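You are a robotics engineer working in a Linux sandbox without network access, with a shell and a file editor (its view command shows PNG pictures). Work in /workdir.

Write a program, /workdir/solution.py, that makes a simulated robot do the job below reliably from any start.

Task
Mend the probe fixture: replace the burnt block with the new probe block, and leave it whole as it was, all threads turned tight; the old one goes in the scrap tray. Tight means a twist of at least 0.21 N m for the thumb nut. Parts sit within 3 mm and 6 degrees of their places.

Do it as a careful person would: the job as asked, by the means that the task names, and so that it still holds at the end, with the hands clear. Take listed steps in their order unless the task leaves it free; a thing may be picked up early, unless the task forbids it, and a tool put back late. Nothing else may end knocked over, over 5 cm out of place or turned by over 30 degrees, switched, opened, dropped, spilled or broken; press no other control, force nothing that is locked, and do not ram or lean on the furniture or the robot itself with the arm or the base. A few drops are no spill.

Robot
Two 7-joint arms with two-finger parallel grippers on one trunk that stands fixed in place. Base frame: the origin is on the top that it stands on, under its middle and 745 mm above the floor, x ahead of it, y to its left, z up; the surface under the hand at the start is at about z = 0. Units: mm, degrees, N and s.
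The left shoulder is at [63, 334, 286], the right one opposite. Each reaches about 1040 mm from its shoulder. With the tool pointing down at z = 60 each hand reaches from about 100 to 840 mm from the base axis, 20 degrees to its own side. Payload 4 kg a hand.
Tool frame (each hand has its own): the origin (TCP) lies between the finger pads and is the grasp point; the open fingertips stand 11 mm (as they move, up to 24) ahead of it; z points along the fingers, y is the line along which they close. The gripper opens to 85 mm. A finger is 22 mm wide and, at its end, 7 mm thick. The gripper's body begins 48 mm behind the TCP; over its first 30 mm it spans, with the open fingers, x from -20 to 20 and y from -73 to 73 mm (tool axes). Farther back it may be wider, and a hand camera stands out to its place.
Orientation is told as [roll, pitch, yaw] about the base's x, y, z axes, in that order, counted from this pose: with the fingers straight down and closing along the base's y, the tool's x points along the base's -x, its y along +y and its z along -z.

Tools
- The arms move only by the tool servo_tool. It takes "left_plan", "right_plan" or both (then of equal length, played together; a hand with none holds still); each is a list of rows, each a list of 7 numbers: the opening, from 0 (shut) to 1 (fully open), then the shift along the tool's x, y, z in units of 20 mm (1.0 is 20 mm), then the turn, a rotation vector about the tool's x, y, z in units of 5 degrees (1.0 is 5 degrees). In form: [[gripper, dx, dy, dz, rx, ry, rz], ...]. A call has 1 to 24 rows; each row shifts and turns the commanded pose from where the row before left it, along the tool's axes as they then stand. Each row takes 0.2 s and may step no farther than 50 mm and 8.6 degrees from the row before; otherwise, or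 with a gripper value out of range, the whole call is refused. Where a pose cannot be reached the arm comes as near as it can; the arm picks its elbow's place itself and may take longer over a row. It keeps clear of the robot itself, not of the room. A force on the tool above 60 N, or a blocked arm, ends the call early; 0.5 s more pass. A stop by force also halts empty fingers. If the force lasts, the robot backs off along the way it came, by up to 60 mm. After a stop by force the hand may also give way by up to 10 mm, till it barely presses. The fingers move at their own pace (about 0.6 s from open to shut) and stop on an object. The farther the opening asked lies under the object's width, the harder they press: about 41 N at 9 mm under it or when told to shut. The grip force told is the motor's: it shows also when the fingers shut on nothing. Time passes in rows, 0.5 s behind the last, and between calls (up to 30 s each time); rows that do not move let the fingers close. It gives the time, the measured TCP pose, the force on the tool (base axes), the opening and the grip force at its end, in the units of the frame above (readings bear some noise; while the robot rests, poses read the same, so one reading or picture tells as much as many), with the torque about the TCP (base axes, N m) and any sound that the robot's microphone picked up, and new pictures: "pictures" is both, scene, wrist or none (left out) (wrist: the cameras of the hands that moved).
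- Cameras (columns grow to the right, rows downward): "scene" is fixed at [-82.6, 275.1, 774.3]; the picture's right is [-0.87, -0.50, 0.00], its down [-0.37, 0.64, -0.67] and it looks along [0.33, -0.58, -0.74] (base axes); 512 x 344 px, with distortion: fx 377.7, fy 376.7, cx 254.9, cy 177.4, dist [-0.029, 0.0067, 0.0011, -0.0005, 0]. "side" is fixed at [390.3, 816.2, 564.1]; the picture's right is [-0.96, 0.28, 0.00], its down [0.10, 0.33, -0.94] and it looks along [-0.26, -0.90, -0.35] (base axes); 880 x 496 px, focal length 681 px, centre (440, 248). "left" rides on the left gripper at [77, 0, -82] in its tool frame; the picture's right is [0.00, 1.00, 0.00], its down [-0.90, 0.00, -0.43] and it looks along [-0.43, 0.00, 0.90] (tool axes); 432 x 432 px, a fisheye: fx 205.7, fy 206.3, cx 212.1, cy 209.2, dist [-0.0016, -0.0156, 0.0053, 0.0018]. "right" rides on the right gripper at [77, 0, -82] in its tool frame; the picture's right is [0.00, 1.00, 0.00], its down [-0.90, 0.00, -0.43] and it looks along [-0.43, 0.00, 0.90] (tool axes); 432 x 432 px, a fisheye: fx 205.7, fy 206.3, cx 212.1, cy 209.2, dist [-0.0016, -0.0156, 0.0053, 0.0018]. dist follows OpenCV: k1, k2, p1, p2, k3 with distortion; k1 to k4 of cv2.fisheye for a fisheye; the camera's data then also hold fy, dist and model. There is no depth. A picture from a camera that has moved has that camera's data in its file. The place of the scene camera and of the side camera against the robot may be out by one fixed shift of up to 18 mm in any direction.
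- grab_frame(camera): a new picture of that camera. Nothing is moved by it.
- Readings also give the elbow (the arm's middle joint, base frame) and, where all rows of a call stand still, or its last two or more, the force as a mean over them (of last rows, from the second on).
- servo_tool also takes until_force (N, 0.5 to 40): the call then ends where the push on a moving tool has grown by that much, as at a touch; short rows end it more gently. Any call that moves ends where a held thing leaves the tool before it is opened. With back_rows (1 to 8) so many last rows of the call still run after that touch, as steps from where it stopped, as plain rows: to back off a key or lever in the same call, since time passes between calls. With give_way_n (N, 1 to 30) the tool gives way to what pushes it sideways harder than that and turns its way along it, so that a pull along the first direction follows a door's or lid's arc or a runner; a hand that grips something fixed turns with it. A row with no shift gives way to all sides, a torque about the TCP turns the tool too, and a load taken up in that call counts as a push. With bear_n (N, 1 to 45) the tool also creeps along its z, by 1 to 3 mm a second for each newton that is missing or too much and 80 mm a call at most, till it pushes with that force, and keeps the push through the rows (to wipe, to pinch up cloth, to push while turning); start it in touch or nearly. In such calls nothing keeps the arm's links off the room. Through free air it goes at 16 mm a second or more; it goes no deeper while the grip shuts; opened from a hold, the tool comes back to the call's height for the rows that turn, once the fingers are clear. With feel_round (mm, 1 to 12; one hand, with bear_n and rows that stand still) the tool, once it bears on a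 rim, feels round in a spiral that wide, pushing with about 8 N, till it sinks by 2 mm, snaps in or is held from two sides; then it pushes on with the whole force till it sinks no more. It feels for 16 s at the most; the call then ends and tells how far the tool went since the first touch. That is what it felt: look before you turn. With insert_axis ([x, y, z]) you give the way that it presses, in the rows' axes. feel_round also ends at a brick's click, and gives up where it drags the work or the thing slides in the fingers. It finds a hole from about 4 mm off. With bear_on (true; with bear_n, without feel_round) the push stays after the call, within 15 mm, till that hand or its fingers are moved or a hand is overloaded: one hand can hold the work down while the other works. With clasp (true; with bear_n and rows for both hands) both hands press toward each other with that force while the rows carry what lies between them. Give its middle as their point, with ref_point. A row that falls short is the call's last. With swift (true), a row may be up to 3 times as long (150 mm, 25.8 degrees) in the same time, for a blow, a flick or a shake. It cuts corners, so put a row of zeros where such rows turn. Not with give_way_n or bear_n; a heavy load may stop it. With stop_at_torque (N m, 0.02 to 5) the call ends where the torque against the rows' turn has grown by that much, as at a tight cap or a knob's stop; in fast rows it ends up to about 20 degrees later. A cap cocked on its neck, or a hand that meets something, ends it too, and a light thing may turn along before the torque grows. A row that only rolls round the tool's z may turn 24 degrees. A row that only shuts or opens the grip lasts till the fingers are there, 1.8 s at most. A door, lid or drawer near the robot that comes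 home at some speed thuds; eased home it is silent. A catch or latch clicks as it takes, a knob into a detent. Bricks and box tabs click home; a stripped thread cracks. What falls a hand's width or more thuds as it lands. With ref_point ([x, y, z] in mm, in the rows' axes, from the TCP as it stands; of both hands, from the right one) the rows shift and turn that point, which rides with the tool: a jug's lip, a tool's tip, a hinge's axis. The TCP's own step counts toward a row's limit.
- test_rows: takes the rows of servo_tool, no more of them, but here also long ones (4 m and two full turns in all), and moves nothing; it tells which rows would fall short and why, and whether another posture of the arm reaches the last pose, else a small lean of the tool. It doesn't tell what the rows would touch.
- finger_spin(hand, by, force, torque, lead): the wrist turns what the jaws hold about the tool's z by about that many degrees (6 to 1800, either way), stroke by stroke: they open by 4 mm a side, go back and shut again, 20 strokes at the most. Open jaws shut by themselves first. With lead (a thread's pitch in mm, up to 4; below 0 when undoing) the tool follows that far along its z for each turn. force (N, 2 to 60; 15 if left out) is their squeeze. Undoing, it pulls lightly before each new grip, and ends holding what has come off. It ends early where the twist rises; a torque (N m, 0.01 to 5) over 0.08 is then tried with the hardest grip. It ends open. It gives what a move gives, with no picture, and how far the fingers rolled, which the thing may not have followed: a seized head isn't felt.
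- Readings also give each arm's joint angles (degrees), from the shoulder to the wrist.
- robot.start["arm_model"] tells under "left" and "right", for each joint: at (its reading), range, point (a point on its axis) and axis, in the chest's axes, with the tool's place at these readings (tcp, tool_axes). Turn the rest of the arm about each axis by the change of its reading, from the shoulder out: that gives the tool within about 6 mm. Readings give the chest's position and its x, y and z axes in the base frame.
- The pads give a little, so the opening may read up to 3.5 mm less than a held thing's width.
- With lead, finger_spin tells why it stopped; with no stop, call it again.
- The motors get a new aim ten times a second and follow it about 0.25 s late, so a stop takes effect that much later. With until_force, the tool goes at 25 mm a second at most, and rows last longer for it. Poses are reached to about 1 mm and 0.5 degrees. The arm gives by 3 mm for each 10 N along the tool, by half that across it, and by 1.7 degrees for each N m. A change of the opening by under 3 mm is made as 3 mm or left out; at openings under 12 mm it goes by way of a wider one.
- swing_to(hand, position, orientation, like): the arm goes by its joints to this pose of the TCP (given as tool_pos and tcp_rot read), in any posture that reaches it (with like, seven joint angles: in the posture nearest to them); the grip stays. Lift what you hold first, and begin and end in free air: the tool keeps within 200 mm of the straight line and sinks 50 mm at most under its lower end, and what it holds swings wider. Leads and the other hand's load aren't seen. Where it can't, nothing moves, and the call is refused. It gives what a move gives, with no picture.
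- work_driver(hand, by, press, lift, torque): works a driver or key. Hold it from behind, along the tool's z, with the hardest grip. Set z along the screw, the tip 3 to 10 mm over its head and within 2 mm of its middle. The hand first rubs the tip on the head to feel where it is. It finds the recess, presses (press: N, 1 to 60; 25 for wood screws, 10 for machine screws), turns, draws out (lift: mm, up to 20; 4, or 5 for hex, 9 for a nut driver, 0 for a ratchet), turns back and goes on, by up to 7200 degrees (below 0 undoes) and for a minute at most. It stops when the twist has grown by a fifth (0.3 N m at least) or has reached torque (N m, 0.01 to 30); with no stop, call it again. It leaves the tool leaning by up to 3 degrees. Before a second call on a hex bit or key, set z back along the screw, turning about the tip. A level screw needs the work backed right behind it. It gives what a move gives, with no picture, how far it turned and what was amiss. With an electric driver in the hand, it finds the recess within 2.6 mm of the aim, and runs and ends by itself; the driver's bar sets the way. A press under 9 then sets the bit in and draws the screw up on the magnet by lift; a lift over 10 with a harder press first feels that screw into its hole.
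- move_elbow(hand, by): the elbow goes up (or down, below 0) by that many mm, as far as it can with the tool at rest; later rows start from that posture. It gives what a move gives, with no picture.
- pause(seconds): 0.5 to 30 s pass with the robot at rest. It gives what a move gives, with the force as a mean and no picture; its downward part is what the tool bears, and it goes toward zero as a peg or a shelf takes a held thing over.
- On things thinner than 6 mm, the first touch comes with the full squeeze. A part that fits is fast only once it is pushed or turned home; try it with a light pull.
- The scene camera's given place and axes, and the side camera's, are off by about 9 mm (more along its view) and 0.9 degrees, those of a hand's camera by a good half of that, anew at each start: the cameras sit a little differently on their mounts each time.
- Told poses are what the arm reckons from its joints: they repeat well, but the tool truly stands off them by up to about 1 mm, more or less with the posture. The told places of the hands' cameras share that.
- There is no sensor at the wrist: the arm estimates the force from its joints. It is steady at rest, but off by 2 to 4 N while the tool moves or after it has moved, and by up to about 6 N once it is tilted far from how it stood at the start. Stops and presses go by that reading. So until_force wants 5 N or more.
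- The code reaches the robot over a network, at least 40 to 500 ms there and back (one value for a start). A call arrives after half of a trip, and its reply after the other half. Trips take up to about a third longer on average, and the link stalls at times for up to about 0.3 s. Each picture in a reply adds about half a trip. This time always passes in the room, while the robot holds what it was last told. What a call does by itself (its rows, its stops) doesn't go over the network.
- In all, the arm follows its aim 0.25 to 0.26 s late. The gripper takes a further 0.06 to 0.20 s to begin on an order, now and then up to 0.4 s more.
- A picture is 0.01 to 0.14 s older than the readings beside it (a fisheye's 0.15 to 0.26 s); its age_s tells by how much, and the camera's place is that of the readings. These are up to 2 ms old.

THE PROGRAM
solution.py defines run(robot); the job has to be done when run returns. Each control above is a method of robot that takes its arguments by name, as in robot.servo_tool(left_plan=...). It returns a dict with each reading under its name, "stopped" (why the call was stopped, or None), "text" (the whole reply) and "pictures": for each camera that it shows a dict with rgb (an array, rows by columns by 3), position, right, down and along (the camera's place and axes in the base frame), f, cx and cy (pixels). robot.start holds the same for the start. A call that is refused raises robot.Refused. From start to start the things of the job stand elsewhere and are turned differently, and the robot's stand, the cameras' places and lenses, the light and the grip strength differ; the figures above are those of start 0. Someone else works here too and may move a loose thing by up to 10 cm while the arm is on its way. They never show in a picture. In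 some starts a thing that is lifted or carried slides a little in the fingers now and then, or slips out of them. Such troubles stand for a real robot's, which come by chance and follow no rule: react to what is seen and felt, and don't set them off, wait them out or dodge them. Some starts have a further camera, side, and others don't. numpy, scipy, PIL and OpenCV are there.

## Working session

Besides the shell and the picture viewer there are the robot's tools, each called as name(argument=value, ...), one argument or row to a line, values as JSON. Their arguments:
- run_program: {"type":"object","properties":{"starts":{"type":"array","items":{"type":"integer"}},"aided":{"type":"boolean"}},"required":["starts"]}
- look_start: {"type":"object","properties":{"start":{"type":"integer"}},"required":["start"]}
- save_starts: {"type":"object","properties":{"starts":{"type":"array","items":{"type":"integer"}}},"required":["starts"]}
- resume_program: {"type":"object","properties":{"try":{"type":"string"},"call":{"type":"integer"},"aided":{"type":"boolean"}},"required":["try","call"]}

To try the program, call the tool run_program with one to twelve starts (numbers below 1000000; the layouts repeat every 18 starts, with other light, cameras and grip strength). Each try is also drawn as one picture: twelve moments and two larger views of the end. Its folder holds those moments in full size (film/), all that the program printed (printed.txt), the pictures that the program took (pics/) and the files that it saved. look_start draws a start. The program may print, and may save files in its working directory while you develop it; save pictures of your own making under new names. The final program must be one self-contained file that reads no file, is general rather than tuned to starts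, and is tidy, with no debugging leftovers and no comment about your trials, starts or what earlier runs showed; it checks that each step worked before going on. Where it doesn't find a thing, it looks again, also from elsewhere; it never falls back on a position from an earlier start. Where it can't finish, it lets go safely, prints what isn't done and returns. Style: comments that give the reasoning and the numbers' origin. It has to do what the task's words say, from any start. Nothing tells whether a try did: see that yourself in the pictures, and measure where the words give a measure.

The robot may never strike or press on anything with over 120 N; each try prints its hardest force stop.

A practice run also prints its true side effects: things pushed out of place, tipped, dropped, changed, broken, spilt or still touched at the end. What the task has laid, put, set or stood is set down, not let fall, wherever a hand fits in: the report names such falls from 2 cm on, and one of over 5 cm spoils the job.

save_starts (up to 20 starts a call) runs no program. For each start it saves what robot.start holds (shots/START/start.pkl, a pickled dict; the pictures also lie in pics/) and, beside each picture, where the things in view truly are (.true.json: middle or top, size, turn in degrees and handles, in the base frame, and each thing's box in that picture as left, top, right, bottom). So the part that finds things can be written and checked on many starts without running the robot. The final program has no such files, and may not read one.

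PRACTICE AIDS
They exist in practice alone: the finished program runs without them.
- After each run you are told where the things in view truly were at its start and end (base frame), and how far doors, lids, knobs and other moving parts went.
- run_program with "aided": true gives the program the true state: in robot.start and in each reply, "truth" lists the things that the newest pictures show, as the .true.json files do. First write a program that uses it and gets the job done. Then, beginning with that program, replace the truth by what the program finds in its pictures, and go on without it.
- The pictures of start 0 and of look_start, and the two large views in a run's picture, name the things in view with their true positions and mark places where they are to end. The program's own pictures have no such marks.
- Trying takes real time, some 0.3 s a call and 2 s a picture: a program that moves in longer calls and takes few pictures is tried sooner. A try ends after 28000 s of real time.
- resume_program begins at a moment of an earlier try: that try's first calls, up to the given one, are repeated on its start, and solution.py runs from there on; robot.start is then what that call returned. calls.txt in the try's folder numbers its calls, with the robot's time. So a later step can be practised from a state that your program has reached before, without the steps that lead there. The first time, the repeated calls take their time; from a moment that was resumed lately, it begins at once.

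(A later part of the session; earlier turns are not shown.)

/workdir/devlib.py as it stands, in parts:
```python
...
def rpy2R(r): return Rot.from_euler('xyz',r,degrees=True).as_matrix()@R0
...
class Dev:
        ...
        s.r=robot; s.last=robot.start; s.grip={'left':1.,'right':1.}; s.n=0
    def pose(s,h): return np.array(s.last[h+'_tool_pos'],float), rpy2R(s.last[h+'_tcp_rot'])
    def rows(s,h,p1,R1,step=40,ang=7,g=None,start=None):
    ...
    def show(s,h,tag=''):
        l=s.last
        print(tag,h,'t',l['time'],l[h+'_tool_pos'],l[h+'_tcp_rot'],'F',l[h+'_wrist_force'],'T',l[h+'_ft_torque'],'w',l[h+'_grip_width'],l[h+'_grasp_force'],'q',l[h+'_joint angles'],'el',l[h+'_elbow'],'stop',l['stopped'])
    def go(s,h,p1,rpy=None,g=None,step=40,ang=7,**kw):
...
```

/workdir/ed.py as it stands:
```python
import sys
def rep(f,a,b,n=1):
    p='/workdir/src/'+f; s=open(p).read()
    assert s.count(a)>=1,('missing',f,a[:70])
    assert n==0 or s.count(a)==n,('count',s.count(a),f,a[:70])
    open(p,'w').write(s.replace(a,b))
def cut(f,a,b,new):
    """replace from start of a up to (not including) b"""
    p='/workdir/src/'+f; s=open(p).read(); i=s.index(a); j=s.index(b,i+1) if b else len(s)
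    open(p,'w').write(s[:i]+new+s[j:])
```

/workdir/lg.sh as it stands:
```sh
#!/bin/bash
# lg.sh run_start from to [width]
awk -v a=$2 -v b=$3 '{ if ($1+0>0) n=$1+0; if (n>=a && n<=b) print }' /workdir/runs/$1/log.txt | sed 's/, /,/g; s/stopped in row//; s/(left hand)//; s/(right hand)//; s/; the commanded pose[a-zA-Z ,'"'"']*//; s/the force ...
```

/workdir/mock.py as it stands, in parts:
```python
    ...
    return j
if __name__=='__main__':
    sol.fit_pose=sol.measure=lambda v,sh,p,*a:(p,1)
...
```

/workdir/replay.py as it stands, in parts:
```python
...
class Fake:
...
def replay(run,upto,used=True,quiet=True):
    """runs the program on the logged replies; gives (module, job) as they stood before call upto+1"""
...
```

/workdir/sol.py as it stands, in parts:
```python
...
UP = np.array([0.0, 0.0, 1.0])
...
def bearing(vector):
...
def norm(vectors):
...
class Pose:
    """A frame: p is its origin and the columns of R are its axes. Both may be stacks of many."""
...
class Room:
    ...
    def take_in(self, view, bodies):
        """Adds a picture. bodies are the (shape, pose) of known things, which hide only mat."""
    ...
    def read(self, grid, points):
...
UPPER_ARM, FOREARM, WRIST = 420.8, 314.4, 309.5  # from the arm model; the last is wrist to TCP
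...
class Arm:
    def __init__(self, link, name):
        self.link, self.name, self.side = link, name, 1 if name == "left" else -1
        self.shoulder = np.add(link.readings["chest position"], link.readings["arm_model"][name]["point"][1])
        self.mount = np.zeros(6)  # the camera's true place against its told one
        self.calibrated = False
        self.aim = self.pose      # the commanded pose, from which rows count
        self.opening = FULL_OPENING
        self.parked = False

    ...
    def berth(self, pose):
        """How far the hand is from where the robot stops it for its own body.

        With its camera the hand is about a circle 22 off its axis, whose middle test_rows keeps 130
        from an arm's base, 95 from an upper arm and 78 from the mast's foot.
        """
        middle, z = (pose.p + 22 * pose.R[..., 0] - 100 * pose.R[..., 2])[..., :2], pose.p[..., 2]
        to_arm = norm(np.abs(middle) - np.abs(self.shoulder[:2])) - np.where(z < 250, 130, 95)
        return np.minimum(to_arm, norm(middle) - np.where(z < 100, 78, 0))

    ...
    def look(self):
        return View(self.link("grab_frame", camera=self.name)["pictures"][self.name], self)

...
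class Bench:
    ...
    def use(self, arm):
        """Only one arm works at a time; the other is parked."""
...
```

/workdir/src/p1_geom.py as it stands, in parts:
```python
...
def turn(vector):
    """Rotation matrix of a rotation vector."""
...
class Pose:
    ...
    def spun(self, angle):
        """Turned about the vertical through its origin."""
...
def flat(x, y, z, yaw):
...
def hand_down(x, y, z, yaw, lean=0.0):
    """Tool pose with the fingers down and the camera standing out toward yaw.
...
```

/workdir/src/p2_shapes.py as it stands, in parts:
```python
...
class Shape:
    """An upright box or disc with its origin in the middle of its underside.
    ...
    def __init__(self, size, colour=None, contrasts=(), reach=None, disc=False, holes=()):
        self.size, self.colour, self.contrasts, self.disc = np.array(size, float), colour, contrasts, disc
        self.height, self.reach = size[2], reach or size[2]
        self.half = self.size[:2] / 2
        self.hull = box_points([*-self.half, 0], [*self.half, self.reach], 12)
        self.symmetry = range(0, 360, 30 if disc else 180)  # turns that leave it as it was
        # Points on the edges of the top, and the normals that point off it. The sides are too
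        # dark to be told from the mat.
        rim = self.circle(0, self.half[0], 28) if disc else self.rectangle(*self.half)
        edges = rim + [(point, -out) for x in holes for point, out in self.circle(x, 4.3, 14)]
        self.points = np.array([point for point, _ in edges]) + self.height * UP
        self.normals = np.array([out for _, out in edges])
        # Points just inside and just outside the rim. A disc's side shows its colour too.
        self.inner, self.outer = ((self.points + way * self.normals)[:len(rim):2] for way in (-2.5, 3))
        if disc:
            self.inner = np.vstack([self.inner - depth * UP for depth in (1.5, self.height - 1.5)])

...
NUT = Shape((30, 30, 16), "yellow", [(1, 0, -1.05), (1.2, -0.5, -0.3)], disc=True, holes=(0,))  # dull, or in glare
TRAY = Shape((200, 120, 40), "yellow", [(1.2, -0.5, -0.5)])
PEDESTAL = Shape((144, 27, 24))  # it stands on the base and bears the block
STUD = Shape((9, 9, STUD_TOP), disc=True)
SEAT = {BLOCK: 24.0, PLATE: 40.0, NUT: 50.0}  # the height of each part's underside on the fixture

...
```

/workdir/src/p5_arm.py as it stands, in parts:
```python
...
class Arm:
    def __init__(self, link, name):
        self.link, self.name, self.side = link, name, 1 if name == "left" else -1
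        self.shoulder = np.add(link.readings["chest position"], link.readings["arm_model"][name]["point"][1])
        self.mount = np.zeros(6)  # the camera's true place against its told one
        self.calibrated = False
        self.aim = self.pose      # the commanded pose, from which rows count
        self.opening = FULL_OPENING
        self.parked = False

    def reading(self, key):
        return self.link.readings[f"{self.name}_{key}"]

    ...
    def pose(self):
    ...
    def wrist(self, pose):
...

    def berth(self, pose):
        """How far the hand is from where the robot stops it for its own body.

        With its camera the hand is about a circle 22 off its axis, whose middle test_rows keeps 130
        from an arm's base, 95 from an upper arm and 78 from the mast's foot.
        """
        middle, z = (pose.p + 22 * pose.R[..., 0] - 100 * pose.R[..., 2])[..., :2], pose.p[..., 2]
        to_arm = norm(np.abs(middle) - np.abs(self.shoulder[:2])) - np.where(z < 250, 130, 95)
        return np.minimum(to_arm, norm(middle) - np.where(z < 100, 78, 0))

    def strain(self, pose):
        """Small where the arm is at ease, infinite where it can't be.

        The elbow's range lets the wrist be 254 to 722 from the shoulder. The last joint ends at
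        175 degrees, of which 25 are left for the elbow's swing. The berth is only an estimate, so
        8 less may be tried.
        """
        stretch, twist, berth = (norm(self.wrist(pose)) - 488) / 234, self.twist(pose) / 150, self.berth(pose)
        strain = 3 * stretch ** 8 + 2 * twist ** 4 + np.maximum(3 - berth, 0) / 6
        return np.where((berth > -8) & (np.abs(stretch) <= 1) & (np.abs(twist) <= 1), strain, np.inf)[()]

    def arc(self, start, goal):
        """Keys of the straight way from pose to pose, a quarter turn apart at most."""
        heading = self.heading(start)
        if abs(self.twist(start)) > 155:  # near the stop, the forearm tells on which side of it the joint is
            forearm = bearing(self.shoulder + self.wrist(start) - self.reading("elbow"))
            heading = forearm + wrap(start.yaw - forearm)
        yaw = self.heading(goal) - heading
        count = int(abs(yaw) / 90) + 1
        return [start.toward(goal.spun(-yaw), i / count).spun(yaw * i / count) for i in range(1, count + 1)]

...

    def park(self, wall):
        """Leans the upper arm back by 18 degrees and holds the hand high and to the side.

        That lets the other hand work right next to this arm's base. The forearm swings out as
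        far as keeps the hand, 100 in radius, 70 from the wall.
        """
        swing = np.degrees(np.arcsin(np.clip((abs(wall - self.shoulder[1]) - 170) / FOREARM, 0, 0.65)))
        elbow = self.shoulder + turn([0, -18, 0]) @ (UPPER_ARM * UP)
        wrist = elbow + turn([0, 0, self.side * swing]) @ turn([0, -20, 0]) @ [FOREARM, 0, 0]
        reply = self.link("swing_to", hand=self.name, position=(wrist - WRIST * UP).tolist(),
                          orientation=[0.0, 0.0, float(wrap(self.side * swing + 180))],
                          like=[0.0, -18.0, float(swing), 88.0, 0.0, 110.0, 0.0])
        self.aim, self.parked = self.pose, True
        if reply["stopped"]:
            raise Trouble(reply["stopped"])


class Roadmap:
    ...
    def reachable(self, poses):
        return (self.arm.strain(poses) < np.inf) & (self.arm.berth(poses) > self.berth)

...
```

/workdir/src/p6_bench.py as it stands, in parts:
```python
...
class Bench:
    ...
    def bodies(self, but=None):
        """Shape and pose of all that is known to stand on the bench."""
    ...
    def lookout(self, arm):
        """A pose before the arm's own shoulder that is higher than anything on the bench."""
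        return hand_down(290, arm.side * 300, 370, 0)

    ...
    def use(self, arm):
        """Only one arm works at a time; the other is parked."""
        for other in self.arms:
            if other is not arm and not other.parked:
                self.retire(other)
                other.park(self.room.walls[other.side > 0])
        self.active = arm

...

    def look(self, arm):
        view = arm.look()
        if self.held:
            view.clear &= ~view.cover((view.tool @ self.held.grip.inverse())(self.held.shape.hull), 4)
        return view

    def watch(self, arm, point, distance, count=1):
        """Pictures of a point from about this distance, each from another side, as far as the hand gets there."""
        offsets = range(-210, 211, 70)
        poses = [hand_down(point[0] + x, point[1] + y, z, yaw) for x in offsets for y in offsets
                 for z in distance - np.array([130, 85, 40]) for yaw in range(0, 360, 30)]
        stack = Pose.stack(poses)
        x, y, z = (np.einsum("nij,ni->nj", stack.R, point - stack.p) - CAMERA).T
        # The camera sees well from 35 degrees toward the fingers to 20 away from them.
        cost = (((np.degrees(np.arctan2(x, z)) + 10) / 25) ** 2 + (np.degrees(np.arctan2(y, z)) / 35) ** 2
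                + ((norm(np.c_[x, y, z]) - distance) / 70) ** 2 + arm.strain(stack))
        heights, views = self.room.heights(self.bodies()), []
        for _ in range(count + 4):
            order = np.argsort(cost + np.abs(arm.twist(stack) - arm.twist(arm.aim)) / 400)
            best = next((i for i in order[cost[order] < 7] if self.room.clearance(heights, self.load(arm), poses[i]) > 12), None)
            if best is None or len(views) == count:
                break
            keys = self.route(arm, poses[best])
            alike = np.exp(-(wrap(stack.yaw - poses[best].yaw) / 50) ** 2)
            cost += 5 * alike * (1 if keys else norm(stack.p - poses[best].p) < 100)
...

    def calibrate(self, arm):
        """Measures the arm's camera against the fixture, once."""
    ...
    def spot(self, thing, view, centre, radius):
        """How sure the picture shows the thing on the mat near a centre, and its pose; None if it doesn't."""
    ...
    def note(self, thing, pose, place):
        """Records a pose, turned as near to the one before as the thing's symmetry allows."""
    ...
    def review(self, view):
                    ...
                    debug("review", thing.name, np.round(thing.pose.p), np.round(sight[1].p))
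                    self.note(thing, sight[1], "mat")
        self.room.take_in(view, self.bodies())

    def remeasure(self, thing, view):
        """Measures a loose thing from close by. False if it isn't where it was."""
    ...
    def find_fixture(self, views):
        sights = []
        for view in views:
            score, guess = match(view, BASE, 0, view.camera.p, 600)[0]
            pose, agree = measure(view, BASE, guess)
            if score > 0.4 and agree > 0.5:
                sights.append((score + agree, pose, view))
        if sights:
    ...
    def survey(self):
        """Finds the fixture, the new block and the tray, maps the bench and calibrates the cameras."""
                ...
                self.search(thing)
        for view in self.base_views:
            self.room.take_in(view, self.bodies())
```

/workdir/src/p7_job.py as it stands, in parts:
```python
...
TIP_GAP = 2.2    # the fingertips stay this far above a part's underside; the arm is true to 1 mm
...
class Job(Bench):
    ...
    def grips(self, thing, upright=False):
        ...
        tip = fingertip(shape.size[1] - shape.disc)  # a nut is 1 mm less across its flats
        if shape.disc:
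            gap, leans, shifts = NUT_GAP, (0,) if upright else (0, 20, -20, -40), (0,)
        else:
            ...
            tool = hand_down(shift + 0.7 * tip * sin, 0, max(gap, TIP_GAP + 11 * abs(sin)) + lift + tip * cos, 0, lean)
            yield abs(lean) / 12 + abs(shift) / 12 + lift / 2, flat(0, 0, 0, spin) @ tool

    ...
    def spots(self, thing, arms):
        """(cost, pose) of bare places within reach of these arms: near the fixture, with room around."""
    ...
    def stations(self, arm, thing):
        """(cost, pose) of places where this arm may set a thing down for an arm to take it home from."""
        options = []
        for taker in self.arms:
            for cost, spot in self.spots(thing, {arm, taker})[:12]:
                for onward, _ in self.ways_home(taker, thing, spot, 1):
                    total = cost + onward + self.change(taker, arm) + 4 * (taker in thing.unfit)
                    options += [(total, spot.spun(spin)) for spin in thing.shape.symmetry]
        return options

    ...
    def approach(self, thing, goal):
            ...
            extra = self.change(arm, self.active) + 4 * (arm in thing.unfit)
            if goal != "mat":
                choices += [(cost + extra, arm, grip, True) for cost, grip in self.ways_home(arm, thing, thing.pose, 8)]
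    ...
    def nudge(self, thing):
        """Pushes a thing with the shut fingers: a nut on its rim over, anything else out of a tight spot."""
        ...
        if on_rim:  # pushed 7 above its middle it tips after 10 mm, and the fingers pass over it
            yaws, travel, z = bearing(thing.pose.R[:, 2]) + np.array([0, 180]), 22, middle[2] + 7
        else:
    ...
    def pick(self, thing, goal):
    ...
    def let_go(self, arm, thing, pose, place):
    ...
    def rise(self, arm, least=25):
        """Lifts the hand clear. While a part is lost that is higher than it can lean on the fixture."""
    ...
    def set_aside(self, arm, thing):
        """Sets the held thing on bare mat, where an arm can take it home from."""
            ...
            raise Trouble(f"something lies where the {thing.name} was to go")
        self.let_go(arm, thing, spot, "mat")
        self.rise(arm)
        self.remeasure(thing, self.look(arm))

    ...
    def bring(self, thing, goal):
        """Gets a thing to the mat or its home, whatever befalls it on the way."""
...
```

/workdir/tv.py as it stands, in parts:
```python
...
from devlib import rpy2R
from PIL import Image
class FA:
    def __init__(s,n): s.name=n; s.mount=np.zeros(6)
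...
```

View /tmp/a.png

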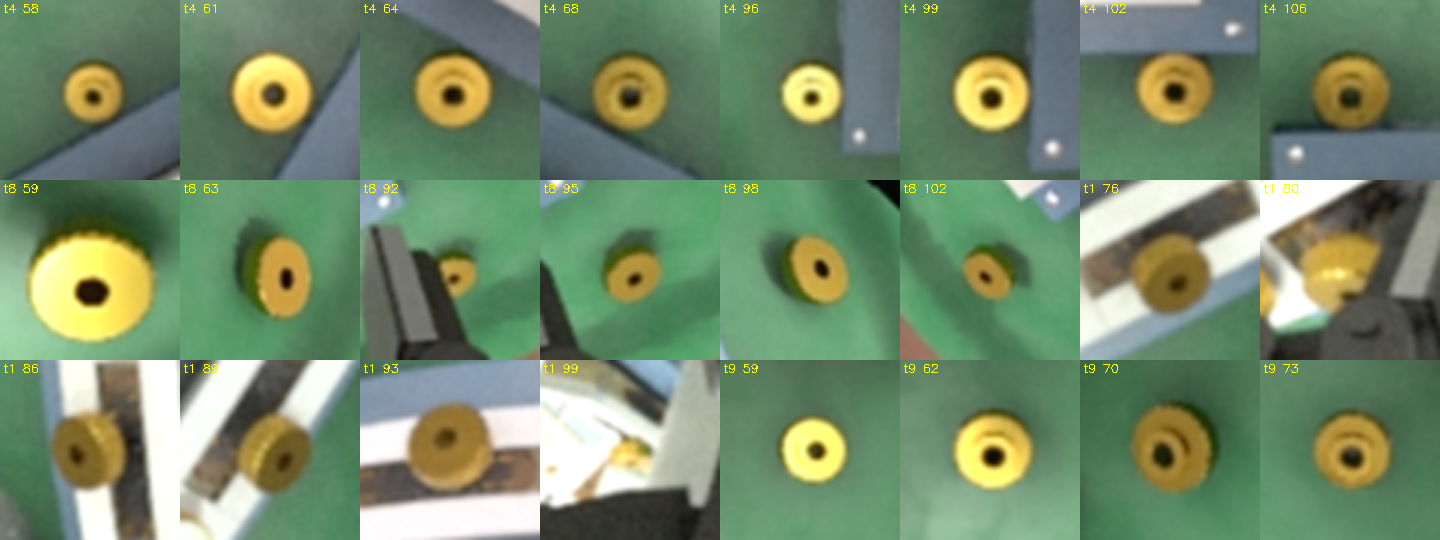

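```bash
cd /workdir && cat > swiv.py <<'E'
import replay,sys,numpy as np
from sol import *
from devlib import rpy2R
import matplotlib; matplotlib.use('Agg'); import matplotlib.pyplot as plt
def series(run):
    F=replay.Fake(run,0); rd=dict(F.start); out={'left':[],'right':[]}
    for n,(name,r) in enumerate(F.R,1):
        rd.update(r)
        if name in('test_rows','grab_frame'): continue
        for h in out:
            S=np.add(rd['chest position'],rd['arm_model'][h]['point'][1]); P=Pose(rd[h+'_tool_pos'],rpy2R(rd[h+'_tcp_rot'])); W=P.p-WRIST*P.R[:,2]-S; E=np.array(rd[h+'_elbow'])-S
            u=W/norm(W); up=UP-u*u[2]; up/=norm(up); lf=np.cross(up,u); e=E-u*(E@u)
            out[h].append((n,np.degrees(np.arctan2(e@lf,e@up)),rd[h+'_elbow'][1],bearing(W),norm(W),rd[h+'_joint angles'][2]))
    return {h:np.array(v) for h,v in out.items()}
if __name__=='__main__':
    f,ax=plt.subplots(len(sys.argv)-1,2,figsize=(15,2.6*(len(sys.argv)-1)),squeeze=False)
    for a,run in zip(ax,sys.argv[1:]):
        for b,(h,v) in zip(a,series(run).items()):
            b.plot(v[:,0],v[:,1],'r.-',label='swivel'); b.plot(v[:,0],v[:,2]/10,'g',label='ey/10'); b.plot(v[:,0],v[:,3],'b',label='bearing'); b.plot(v[:,0],v[:,4]/10,'k',label='len/10'); b.set_title(run+h); b.grid()
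    b.legend(); plt.tight_layout(); plt.savefig('/tmp/a.png',dpi=80)
E
python swiv.py 021_start4 019_start9 019_start8 2>&1 | tail -3
```

```text
    import matplotlib; matplotlib.use('Agg'); import matplotlib.pyplot as plt
    ^^^^^^^^^^^^^^^^^
ModuleNotFoundError: No module named 'matplotlib'
```

```bash
cd /workdir && python - <<'E'
s=open('swiv.py').read()
s=s.replace("import matplotlib; matplotlib.use('Agg'); import matplotlib.pyplot as plt\n","from PIL import Image\n")
s=s[:s.index("if __name__")]+'''if __name__=='__main__':
    rows=[]
    for run in sys.argv[1:]:
        row=[]
        for h,v in series(run).items():
            im=np.full((260,700,3),255,np.uint8); X=v[:,0]/v[-1,0]*690
            for y in range(-90,91,30): cv2.line(im,(0,130-int(y*1.3)),(700,130-int(y*1.3)),(200,200,200) if y else (100,100,100))
            for val,c in((v[:,1],(255,0,0)),(v[:,2]/10,(0,160,0)),(v[:,3],(0,0,255)),(v[:,4]/10,(0,0,0))): cv2.polylines(im,[np.c_[X,130-1.3*val].astype(np.int32)],False,c)
            cv2.putText(im,f'{run} {h} n={v[-1,0]:.0f}',(5,12),0,.45,(0,0,0)); row.append(im)
        rows.append(np.hstack(row))
    Image.fromarray(np.vstack(rows)).save('/tmp/a.png')
'''
open('swiv.py','w').write(s)
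E
python swiv.py 021_start4 019_start9 019_start8 2>&1 | tail -3
```

```text
(no output)
```

View /tmp/a.png

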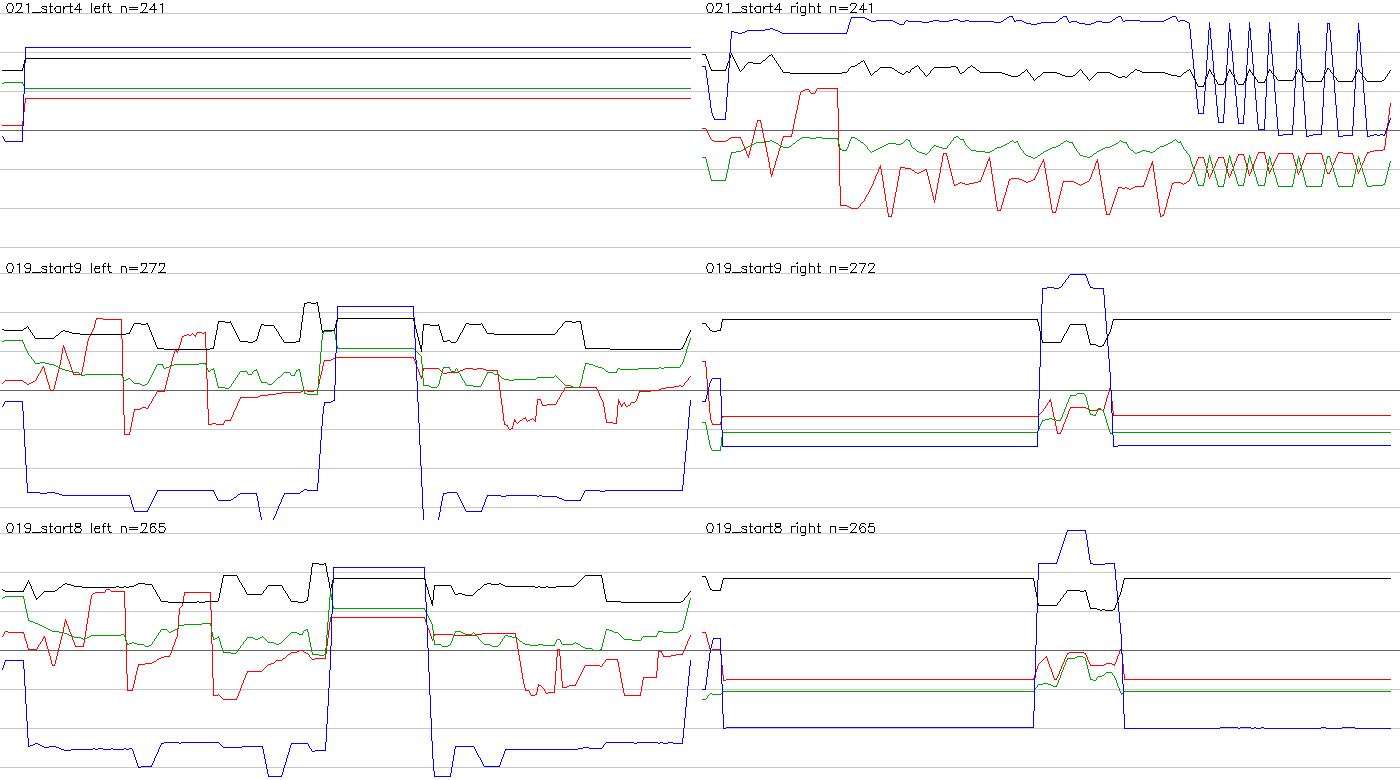

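```bash
cd /workdir && python - <<'E'
from ed import *
# --- wall margin for the elbow
rep('p5_arm.py','''        self.parked = False

    def reading''','''        self.parked = False
        self.wall = np.inf        # how far the wall on its side is from the shoulder

    def reading''')
cut('p5_arm.py','    def berth(self, pose):','    def strain(','''    def berth(self, pose):
        """How far the hand is from where the robot stops it for its own body, or the elbow from the wall.

        With its camera the hand is about a circle 22 off its axis, whose middle test_rows keeps 130
        from an arm's base, 95 from an upper arm and 78 from the mast's foot. The elbow, 60 in radius,
        is about 330 along the line to the wrist and swings up to 225 aside of it as the tool rolls.
        """
        middle, z = (pose.p + 22 * pose.R[..., 0] - 100 * pose.R[..., 2])[..., :2], pose.p[..., 2]
        to_arm = norm(np.abs(middle) - np.abs(self.shoulder[:2])) - np.where(z < 250, 130, 95)
        outward = np.radians(self.side * bearing(self.wrist(pose)))
        to_wall = self.wall - 60 - 330 * np.sin(outward) - 225 * np.abs(np.cos(outward))
        return np.min([to_arm, norm(middle) - np.where(z < 100, 78, 0), to_wall], 0)

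    def in_range(self, pose):
        """The elbow's range lets the wrist be 254 to 722 from the shoulder.

        The last joint ends at 175 degrees, of which 25 are left for the elbow's swing.
        """
        return (np.abs(norm(self.wrist(pose)) - 488) <= 234) & (np.abs(self.twist(pose)) <= 150)

''')
cut('p5_arm.py','    def strain(','    def arc(','''    def strain(self, pose):
        """Small where the arm is at ease, infinite where it can't be. The berth is an estimate, so 8 less may be tried."""
        stretch, twist, berth = (norm(self.wrist(pose)) - 488) / 234, self.twist(pose) / 150, self.berth(pose)
        strain = 3 * stretch ** 8 + 2 * twist ** 4 + np.maximum(3 - berth, 0) / 6
        return np.where((berth > -8) & self.in_range(pose), strain, np.inf)[()]

''')
rep('p5_arm.py','return (self.arm.strain(poses) < np.inf) & (self.arm.berth(poses) > self.berth)','return self.arm.in_range(poses) & (self.arm.berth(poses) > self.berth)')
rep('p5_arm.py','def park(self, wall):','def park(self):')
rep('p5_arm.py','(abs(wall - self.shoulder[1]) - 170)','(self.wall - 170)')
rep('p6_bench.py','other.park(self.room.walls[other.side > 0])','other.park()')
rep('p6_bench.py','''        """A pose before the arm's own shoulder that is higher than anything on the bench."""
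        return hand_down(290, arm.side * 300, 370, 0)''','''        """A pose higher than anything on the bench, before the arm's own shoulder but well off the wall."""
        return hand_down(290, arm.side * min(300, arm.wall + 60), 370, 0)''')
rep('p6_bench.py','''    def look(self, arm):
        view = arm.look()''','''    def take_in(self, views):
        for view in views:
            self.room.take_in(view, self.bodies())
        for arm in self.arms:
            arm.wall = arm.side * (self.room.walls[arm.side > 0] - arm.shoulder[1])

    def look(self, arm):
        view = arm.look()''')
rep('p6_bench.py','''                    self.note(thing, sight[1], "mat")
        self.room.take_in(view, self.bodies())''','''                    self.note(thing, sight[1], "mat")
        self.take_in([view])''')
rep('p6_bench.py','''        for view in views:
            self.room.take_in(view, self.bodies())

        # An arm''','''        self.take_in(views)

        # An arm''')
rep('p6_bench.py','''        for view in views:
            self.room.take_in(view, self.bodies())
        self.calibrate(arm)''','''        self.take_in(views)
        self.calibrate(arm)''')
rep('p6_bench.py','''        for view in self.base_views:
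            self.room.take_in(view, self.bodies())''','''        self.take_in(self.base_views)''')
# --- slant
rep('p6_bench.py','''    def watch(self, arm, point, distance, count=1):
        """Pictures of a point from about this distance, each from another side, as far as the hand gets there."""''','''    def watch(self, arm, point, distance, count=1, slant=10):
        """Pictures of a point from about this distance and slant, each from another side, as far as the hand gets there."""''')
rep('p6_bench.py','''        # The camera sees well from 35 degrees toward the fingers to 20 away from them.
        cost = (((np.degrees(np.arctan2(x, z)) + 10) / 25) ** 2 + (np.degrees(np.arctan2(y, z)) / 35) ** 2
''','''        # The camera sees well from 35 degrees toward the fingers to 20 away from them.
        cost = (((np.degrees(np.arctan2(x, z)) + 10) / 25) ** 2 + (np.degrees(np.arctan2(y, z)) / 35) ** 2
                + (np.maximum(slant - np.degrees(np.arctan2(np.hypot(x, y), z)), 0) / 8) ** 2
''')
rep('p6_bench.py','count=1, slant=10)','count=1, slant=0)')
# --- the nut upside down
rep('p2_shapes.py','''        self.normals = np.array([out''','''        self.points[len(rim):, 2] = self.reach if disc else self.height
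        self.normals = np.array([out''')
rep('p2_shapes.py','''TRAY = Shape(''','''# A nut has a collar under its head. Upside down the head lies lower, and the collar lifts the hole.
NUT_OVER = Shape((30, 30, 10.5), NUT.colour, NUT.contrasts, reach=16, disc=True, holes=(0,))
TRAY = Shape(''')
rep('p2_shapes.py','NUT: 50.0}','NUT: 50.0, NUT_OVER: 50.0}')
rep('p7_job.py','''        if shape.disc:
            gap, leans''','''        if shape is NUT_OVER:  # from either of the first two the hand can lean a quarter turn the other way
            gap, leans, shifts = TIP_GAP, (-50, 40, 0, 20, -20), (0,)
        elif shape is NUT:
            gap, leans''')
rep('p7_job.py','''            yield abs(lean) / 12 + abs(shift)''','''            yield (6 * (abs(lean) < 40) if shape is NUT_OVER else abs(lean) / 12) + abs(shift)''')
rep('p7_job.py','''        options = []
        for taker in self.arms:
''','''        options = []
        if thing.shape is NUT_OVER:  # it is stood on its rim to be pushed over; failing that, moved to a better place
            rests = [(0, Pose([-5, 0, 14.5], turn([0, 90, 0]))), (0, Pose([5, 0, 14.5], turn([0, -90, 0]))), (10, Pose())]
            return [(cost + extra, spot.spun(spin) @ rest) for cost, spot in self.spots(thing, [arm])[:6]
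                    for spin in thing.shape.symmetry for extra, rest in rests]
        for taker in self.arms:
''')
rep('p7_job.py','if goal != "mat":','if goal != "mat" and thing.shape is not NUT_OVER:')
rep('p7_job.py','''        self.let_go(arm, thing, spot, "mat")
        self.rise(arm)
        self.remeasure(thing, self.look(arm))''','''        self.let_go(arm, thing, spot, "mat" if spot.tilt < 60 else "astray")
        self.rise(arm)
        if thing.place == "mat":
            self.remeasure(thing, self.look(arm))''')
rep('p7_job.py','''yaws, travel, z = bearing(thing.pose.R[:, 2]) + np.array([0, 180]), 22''','''yaws, travel, z = [bearing(thing.pose.R[:, 2])], 22''')
E
./build.sh; cat > exp1.py <<'E'
# dev: stand a nut on its rim, topple it either way, and take pictures of each state
import sys,pickle; sys.path.insert(0,'/workdir')
import numpy as np
def body(spy):
    import sol
    from sol import NUT,NUT_OVER,flat,Pose,norm,Trouble,turn
    j=sol.Job(spy); j.survey(); nut=j.nuts[0]; j.bring(nut,'mat'); notes=[]
    def truth(p):
        T=[t for t in j.link.readings['truth'] if t['name']=='thumb nut' and 'centre' in t and t['centre'][2]<40]
        return T[0] if T else None
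    def pics(tag,p):
        n=spy.n; j.watch(j.active,p*[1,1,0],300); j.watch(j.active,p*[1,1,0],240,3,28); t=truth(p); spy.log('#. STATE',tag,n,spy.n,t and (t['centre'],t['tilt'])); return t
    for k in range(7):
        try:
            t=pics('flat',nut.pose.p)
            if not t: break
            notes.append(round(t['tilt']))
            if 20<t['tilt']<160: break
            up=t['tilt']<20
            nut.shape=NUT_OVER; nut.pose=flat(*t['centre'][:2],5.5*up,0); nut.place='astray' if up else 'mat'; nut.stops=[]
            rem=j.remeasure; j.remeasure=lambda *a:True
            nut.place='astray'; j.pick(nut,'mat'); j.remeasure=rem
            if up: j.measure_grip=lambda a,th:j.look(a)
            j.set_aside(j.active,nut); j.__dict__.pop('measure_grip',None)
            spy.log('#. RIM',np.round(nut.pose.p,1).tolist(),np.round(nut.pose.R[:,2],3).tolist(),up)
            t=pics('rim',nut.pose.p); notes.append(t and round(t['tilt']))
            if t and 70<t['tilt']<110: j.nudge(nut); nut.place='astray'
        except Trouble as e: spy.log('## Trouble',e); notes.append(str(e)[:60]); break
    print(notes)
E
cat > solution.py <<'E'
import sys; sys.path.insert(0,'/workdir'); import spy, exp1
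def run(robot): spy.dev(robot,body=exp1.body)
E
python mock.py 019_start1 25 019_start9 25 2>&1 | tail -30
```

```text
019_start1
   range (np.float64(-30.0), np.float64(120.0))
   thumb nut left mat [  64. -168.] -60 lean 0 t 1
   range (np.float64(-76.73048044180211), np.float64(103.26951955819789))
   thumb nut left mat [288.  40.] -60 lean 0 t 2
   guide plate left mat [368.  72.] 120 lean 0 t 4
   burnt block left mat [176. -56.] 45 lean 0 t 6
   burnt block right tray [ 151. -554.] -68 lean 10 t 8
   probe block left fixture [ 186. -266.] 90 lean 0 t 8
   guide plate left fixture [ 186. -266.] 90 lean 0 t 9
   thumb nut left stud [ 186. -328.] -60 lean 0 t 10
   range (np.float64(-30.0), np.float64(120.0))
   thumb nut left stud [ 187. -204.] -90 lean 0 t 11
   range (np.float64(-76.73048044180211), np.float64(103.26951955819789))
019_start9
   range (np.float64(-81.11655702466155), np.float64(98.88344297533845))
   thumb nut left mat [  32. -168.] -90 lean 0 t 1
   range (np.float64(-77.38728787616799), np.float64(102.61271212383201))
   thumb nut left mat [ 112. -184.] -90 lean 0 t 2
   guide plate left mat [336. 440.] -75 lean 0 t 4
   burnt block left tray [ 215. -309.] 77 lean 0 t 5
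   probe block right fixture [129. -15.] 90 lean 0 t 6
   guide plate left fixture [129. -15.] 90 lean 0 t 7
   thumb nut left stud [129. -77.] -90 lean 0 t 7
   range (np.float64(-81.11655702466152), np.float64(98.88344297533848))
   thumb nut left stud [129.  47.] -90 lean 0 t 9
   range (np.float64(-77.38728787616799), np.float64(102.61271212383201))
```

run_program(
  starts=[4,8,9,10],
  aided=true,
)

```text
start 4: the program ran to its end; ended at 248 s after 133 calls; force stops 0; side effects: pf nut on the floor; picture: runs/022_start4/film.png
truly, at the start (base frame, mm): probe block middle [250.0, 361.0, 15.0], turned -3.0 degrees; guide plate middle [177.0, 135.0, 45.0], turned -90.0 degrees; thumb nut middle [177.0, 197.0, 58.0], turned -90.0 degrees; thumb nut middle [177.0, 73.0, 58.0], turned -90.0 degrees; burnt block middle [177.0, 135.0, 39.0], turned -90.0 degrees; scrap tray top [118.0, -132.0, 4.0], turned -93.0 degrees; leaflet middle [467.0, 78.0, 133.0], turned -102.0 degrees; small probe carton middle [547.0, 555.0, 50.0], turned -86.0 degrees; scrap tray middle [118.0, -132.0, 20.0], turned -93.0 degrees
truly, at the end (base frame, mm): probe block middle [250.0, 361.0, 15.0], turned -3.0 degrees; guide plate middle [177.0, 135.0, 45.0], turned -90.0 degrees; thumb nut middle [177.0, 197.0, 58.0], turned -90.0 degrees; thumb nut middle [-17.0, 186.0, 15.0], turned -12.0 degrees; burnt block middle [177.0, 135.0, 39.0], turned -90.0 degrees; scrap tray top [118.0, -132.0, 4.0], turned -93.0 degrees; scrap tray middle [118.0, -132.0, 20.0], turned -93.0 degrees; leaflet middle [466.0, 86.0, 133.0], turned -102.0 degrees
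[0, 90, 180, 'stopped in row 9 (right hand): the held thing left the tool;']

sim 247.8 real 151 injected 0

start 8: the program ran to its end; ended at 226 s after 136 calls; force stops 0; side effects: none; picture: runs/022_start8/film.png
truly, at the start (base frame, mm): probe block middle [46.0, 114.0, 15.0], turned -166.0 degrees; guide plate middle [177.0, -65.0, 45.0], turned -90.0 degrees; thumb nut middle [177.0, -3.0, 58.0], turned -90.0 degrees; thumb nut middle [177.0, -127.0, 58.0], turned -90.0 degrees; burnt block middle [177.0, -65.0, 39.0], turned -90.0 degrees; scrap tray top [197.0, -371.0, 4.0], turned -95.0 degrees; small pin carton middle [537.0, -565.0, 50.0], turned -89.0 degrees; leaflet middle [372.0, 10.0, 133.0], turned -73.0 degrees; scrap tray middle [197.0, -371.0, 20.0], turned -95.0 degrees
truly, at the end (base frame, mm): probe block middle [46.0, 114.0, 15.0], turned -166.0 degrees; guide plate middle [177.0, -65.0, 45.0], turned -90.0 degrees; thumb nut middle [177.0, -3.0, 58.0], turned -90.0 degrees; thumb nut middle [41.0, -189.0, 15.0], turned 150.0 degrees; burnt block middle [177.0, -65.0, 39.0], turned -90.0 degrees; scrap tray top [197.0, -371.0, 4.0], turned -95.0 degrees; scrap tray middle [197.0, -371.0, 20.0], turned -95.0 degrees; leaflet middle [372.0, 10.0, 133.0], turned -73.0 degrees
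[0, 90, 90]

sim 225.5 real 140 injected 0

start 9: the program ran to its end; ended at 294 s after 171 calls; force stops 0; side effects: pf nut is still touched; picture: runs/022_start9/film.png
truly, at the start (base frame, mm): probe block middle [73.0, 166.0, 15.0], turned 47.0 degrees; guide plate middle [127.0, -15.0, 45.0], turned -90.0 degrees; thumb nut middle [127.0, 47.0, 58.0], turned -90.0 degrees; thumb nut middle [127.0, -77.0, 58.0], turned -90.0 degrees; burnt block middle [127.0, -15.0, 39.0], turned -90.0 degrees; scrap tray top [212.0, -315.0, 4.0], turned -103.0 degrees; small pin carton middle [487.0, -515.0, 50.0], turned -89.0 degrees; leaflet middle [346.0, 55.0, 133.0], turned -103.0 degrees; scrap tray middle [212.0, -315.0, 20.0], turned -103.0 degrees
truly, at the end (base frame, mm): probe block middle [73.0, 166.0, 15.0], turned 47.0 degrees; guide plate middle [127.0, -15.0, 45.0], turned -90.0 degrees; thumb nut middle [127.0, 47.0, 58.0], turned -90.0 degrees; thumb nut middle [15.0, -197.0, 31.0], turned -34.0 degrees; burnt block middle [127.0, -15.0, 39.0], turned -90.0 degrees; scrap tray top [212.0, -315.0, 4.0], turned -103.0 degrees; scrap tray middle [212.0, -315.0, 20.0], turned -103.0 degrees; leaflet middle [351.0, 57.0, 133.0], turned -103.0 degrees
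[0, 90, 180, 'stopped in row 7 (left hand): the arm was blocked (upper arm']

sim 293.8 real 177 injected 0

start 10: the program ran to its end; ended at 705 s after 765 calls; force stops 0; side effects: none; picture: runs/022_start10/film.png
truly, at the start (base frame, mm): probe block middle [154.0, -67.0, 15.0], turned 30.0 degrees; guide plate middle [177.0, -265.0, 45.0], turned -90.0 degrees; thumb nut middle [177.0, -203.0, 58.0], turned -90.0 degrees; thumb nut middle [177.0, -327.0, 58.0], turned -90.0 degrees; burnt block middle [177.0, -265.0, 39.0], turned -90.0 degrees; scrap tray top [151.0, -542.0, 4.0], turned -122.0 degrees; leaflet middle [426.0, -348.0, 133.0], turned -107.0 degrees; small pin carton middle [537.0, -765.0, 50.0], turned -89.0 degrees; small probe carton middle [547.0, 155.0, 50.0], turned -86.0 degrees; scrap tray middle [151.0, -542.0, 20.0], turned -122.0 degrees
truly, at the end (base frame, mm): probe block middle [154.0, -67.0, 15.0], turned 30.0 degrees; guide plate middle [177.0, -265.0, 45.0], turned -90.0 degrees; thumb nut middle [177.0, -203.0, 58.0], turned -90.0 degrees; thumb nut middle [280.0, -105.0, 8.0], turned -135.0 degrees; burnt block middle [177.0, -265.0, 39.0], turned -90.0 degrees; scrap tray top [151.0, -542.0, 4.0], turned -122.0 degrees; leaflet middle [426.0, -348.0, 133.0], turned -107.0 degrees; small probe carton middle [547.0, 155.0, 50.0], turned -86.0 degrees
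[0, 90, 180, 90, 0, 90, 180, 90, 0, 90, 180, 90, 0, 90]

sim 705.0 real 463 injected 0
```

```bash
cd /workdir && for s in 4 8 9; do echo == $s; ./ev.sh 022_start$s 48 200 thumb | grep -v "watch" | cut -c1-200; done; ./lg.sh 022_start4 118 133 230 | grep -v TEST
```

```text
== 4
54 set_aside/measure_grip r @64,168,57/-30 w29.5 thumb[177,197,58]-90/0 thumb[65,168,35]-110/0 
#. grip thumb nut [ 0.5 -0.5 -0.1] [-0.  -0.3  0. ] 1.0 1
59 set_aside r @64,168,52/-30 w52.4 thumb[177,197,58]-90/0 thumb[64,168,8]-110/0 
#. remeasure thumb nut 1.0 [1.2 0.1]
## The thumb nut is on the mat.
#. STATE flat 59 72 ([64.0, 168.0, 8.0], 0)
76 pick r @54,168,59/0 w52.4 thumb[177,197,58]-90/0 thumb[64,168,8]-110/0 
85 set_aside r @287,129,51/-90 w29.2 thumb[177,197,58]-90/0 thumb[287,154,39]-180/90 
#. RIM [288.0, 157.0, 14.5] [-0.0, -1.0, 0.0] True
#. STATE rim 89 102 ([283.0, 154.0, 15.0], 90)
#. STATE flat 108 121 ([285.0, 129.0, 8.0], 180)
125 pick r @285,116,51/-90 w52.0 thumb[177,197,58]-90/0 thumb[285,129,8]-165/180 
133 set_aside/follow @44,168,51/0 w18.0 STOP stopped in row 9 (right hand): the held thing left the tool; the commanded pose is now the measured one
## Trouble stopped in row 9 (right hand): the held thing left the tool; the commanded pose is now the measured one
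== 8
54 set_aside/measure_grip l @64,-168,56/150 w29.2 thumb[177,-3,58]-90/0 thumb[64,-168,34]-137/0 
#. grip thumb nut [-1.3  0.7 -1.7] [-0.   0.4  0. ] 1.0 1
59 set_aside l @64,-169,53/150 w52.4 thumb[177,-3,58]-90/0 thumb[65,-169,8]-137/0 
#. remeasure thumb nut 1.0 [1.6 0.1]
## The thumb nut is on the mat.
#. STATE flat 59 72 ([65.0, -169.0, 8.0], 0)
84 pick l @76,-169,59/-180 w52.4 thumb[177,-3,58]-90/0 thumb[65,-169,8]-137/0 (8 tests failed)
100 set_aside l @44,-180,51/60 w29.2 thumb[177,-3,58]-90/0 thumb[32,-202,40]150/90 (8 tests failed)
#. RIM [29.5, -204.3, 14.5] [0.5, 0.866, 0.0] True
#. STATE rim 104 117 ([32.0, -203.0, 15.0], 90)
#. STATE flat 123 136 ([41.0, -189.0, 15.0], 90)
== 9
54 set_aside/measure_grip l @33,-168,57/150 w30.0 thumb[127,47,58]-90/0 thumb[32,-167,35]-146/0 
#. grip thumb nut [-1.2  0.2 -2.1] [-0.   0.7  0. ] 0.88 1
59 set_aside l @32,-168,54/150 w51.9 thumb[127,47,58]-90/0 thumb[33,-169,8]-146/0 
#. remeasure thumb nut 1.0 [1.5 0.1]
## The thumb nut is on the mat.
#. STATE flat 59 72 ([33.0, -169.0, 8.0], 0)
87 pick l @23,-168,60/0 w51.9 thumb[127,47,58]-90/0 thumb[33,-169,8]-146/0 (10 tests failed)
103 set_aside l @11,-181,51/60 w29.5 thumb[127,47,58]-90/0 thumb[-1,-202,41]-30/90 (8 tests failed)
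#. RIM [-2.5, -204.3, 14.5] [0.5, 0.866, 0.0] True
#. STATE rim 107 120 ([7.0, -208.0, 15.0], 90)
#. STATE flat 126 139 ([18.0, -189.0, 8.0], 180)
151 pick l @8,-188,53/0 w51.9 thumb[127,47,58]-90/0 thumb[18,-189,8]-15/180 (8 tests failed)
167 set_aside/measure_grip l @11,-181,50/60 w28.8 thumb[127,47,58]-90/0 thumb[1,-198,40]-29/90 (8 tests failed)
#. grip thumb nut [ 0.8 -0.2 -8.5] [-0.   1.6  0. ] 0.76 8
171 set_aside/lower_onto/feel_to @24,-179,42/56 w28.8 STOP stopped in row 7 (left hand): the arm was blocked (upper arm on something outside); the commanded pose is
## Trouble stopped in row 7 (left hand): the arm was blocked (upper arm on something outside); the commanded pose is now
119 226.1 watch/follow r 24  [288.6,227.1,109.7] [-0.1,0.2,0.0] F [0.5,-0.1,-0.3] Tz -0.05 w 0.0  
120 226.8 watch/follow r 1  [288.6,227.0,109.7] [-0.1,0.2,-0.2] F [0.5,-0.3,-0.3] Tz -0.05 w 0.0  
121 226.8 watch/look/look r 0  None None F None Tz 0 w None   probe[250,361,15]-3/0 guide[177,135,45]-90/0 thumb[177,197,58]-90/0 thumb[285,129,8]-165/180 burnt[177,135,39]-90/0 scrap[118,-132,20]-93/0
#. STATE flat 108 121 ([285.0,129.0,8.0],180)
124 232.4 pick/approach/follow r 20  [284.8,116.2,50.8] [-0.1,50.0,-90.3] F [0.0,0.2,1.4] Tz -0.1 w 52.0  
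125 232.4 pick/look/look r 0  None None F None Tz 0 w None   probe[250,361,15]-3/0 guide[177,135,45]-90/0 thumb[177,197,58]-90/0 thumb[285,129,8]-165/180 burnt[177,135,39]-90/0 scrap[118,-132,20]-93/0
126 233.6 pick/follow r 2  [284.7,116.3,50.6] [0.0,50.0,-90.3] F [-0.1,0.3,1.4] Tz -0.1 w 52.0  
127 235.6 pick/feel_to r 7 {'until_force': 9.0} [285.2,116.1,25.0] [-0.1,50.0,-89.9] F [0.7,2.3,1.6] Tz 0.07 w 52.0  
128 237.0 pick/grip r 2  [285.1,116.1,24.9] [-0.1,50.0,-89.9] F [0.8,2.0,1.4] Tz 0.09 w 28.8  
129 238.4 pick/lift/feel_to r 4 {'until_force': 15} [285.4,116.1,40.8] [0.0,50.0,-89.8] F [-0.6,1.2,-1.8] Tz -0.2 w 28.8  
130 239.4 pick/lift/follow r 2  [284.4,116.7,49.9] [-0.1,50.0,-89.9] F [0.3,0.7,-2.2] Tz -0.09 w 28.8  
132 245.7 set_aside/follow r 24  [68.2,199.2,64.7] [12.3,-8.7,-9.1] F [-0.3,1.9,-1.4] Tz 0.0 w 28.8  
133 247.8 set_aside/follow r 9  [44.1,167.7,51.4] [0.1,-40.2,0.4] F [0.7,0.8,-0.2] Tz -0.06 w 18.0 STOP  9 : the held thing left the tool
## Trouble  9 : the held thing left the tool
```

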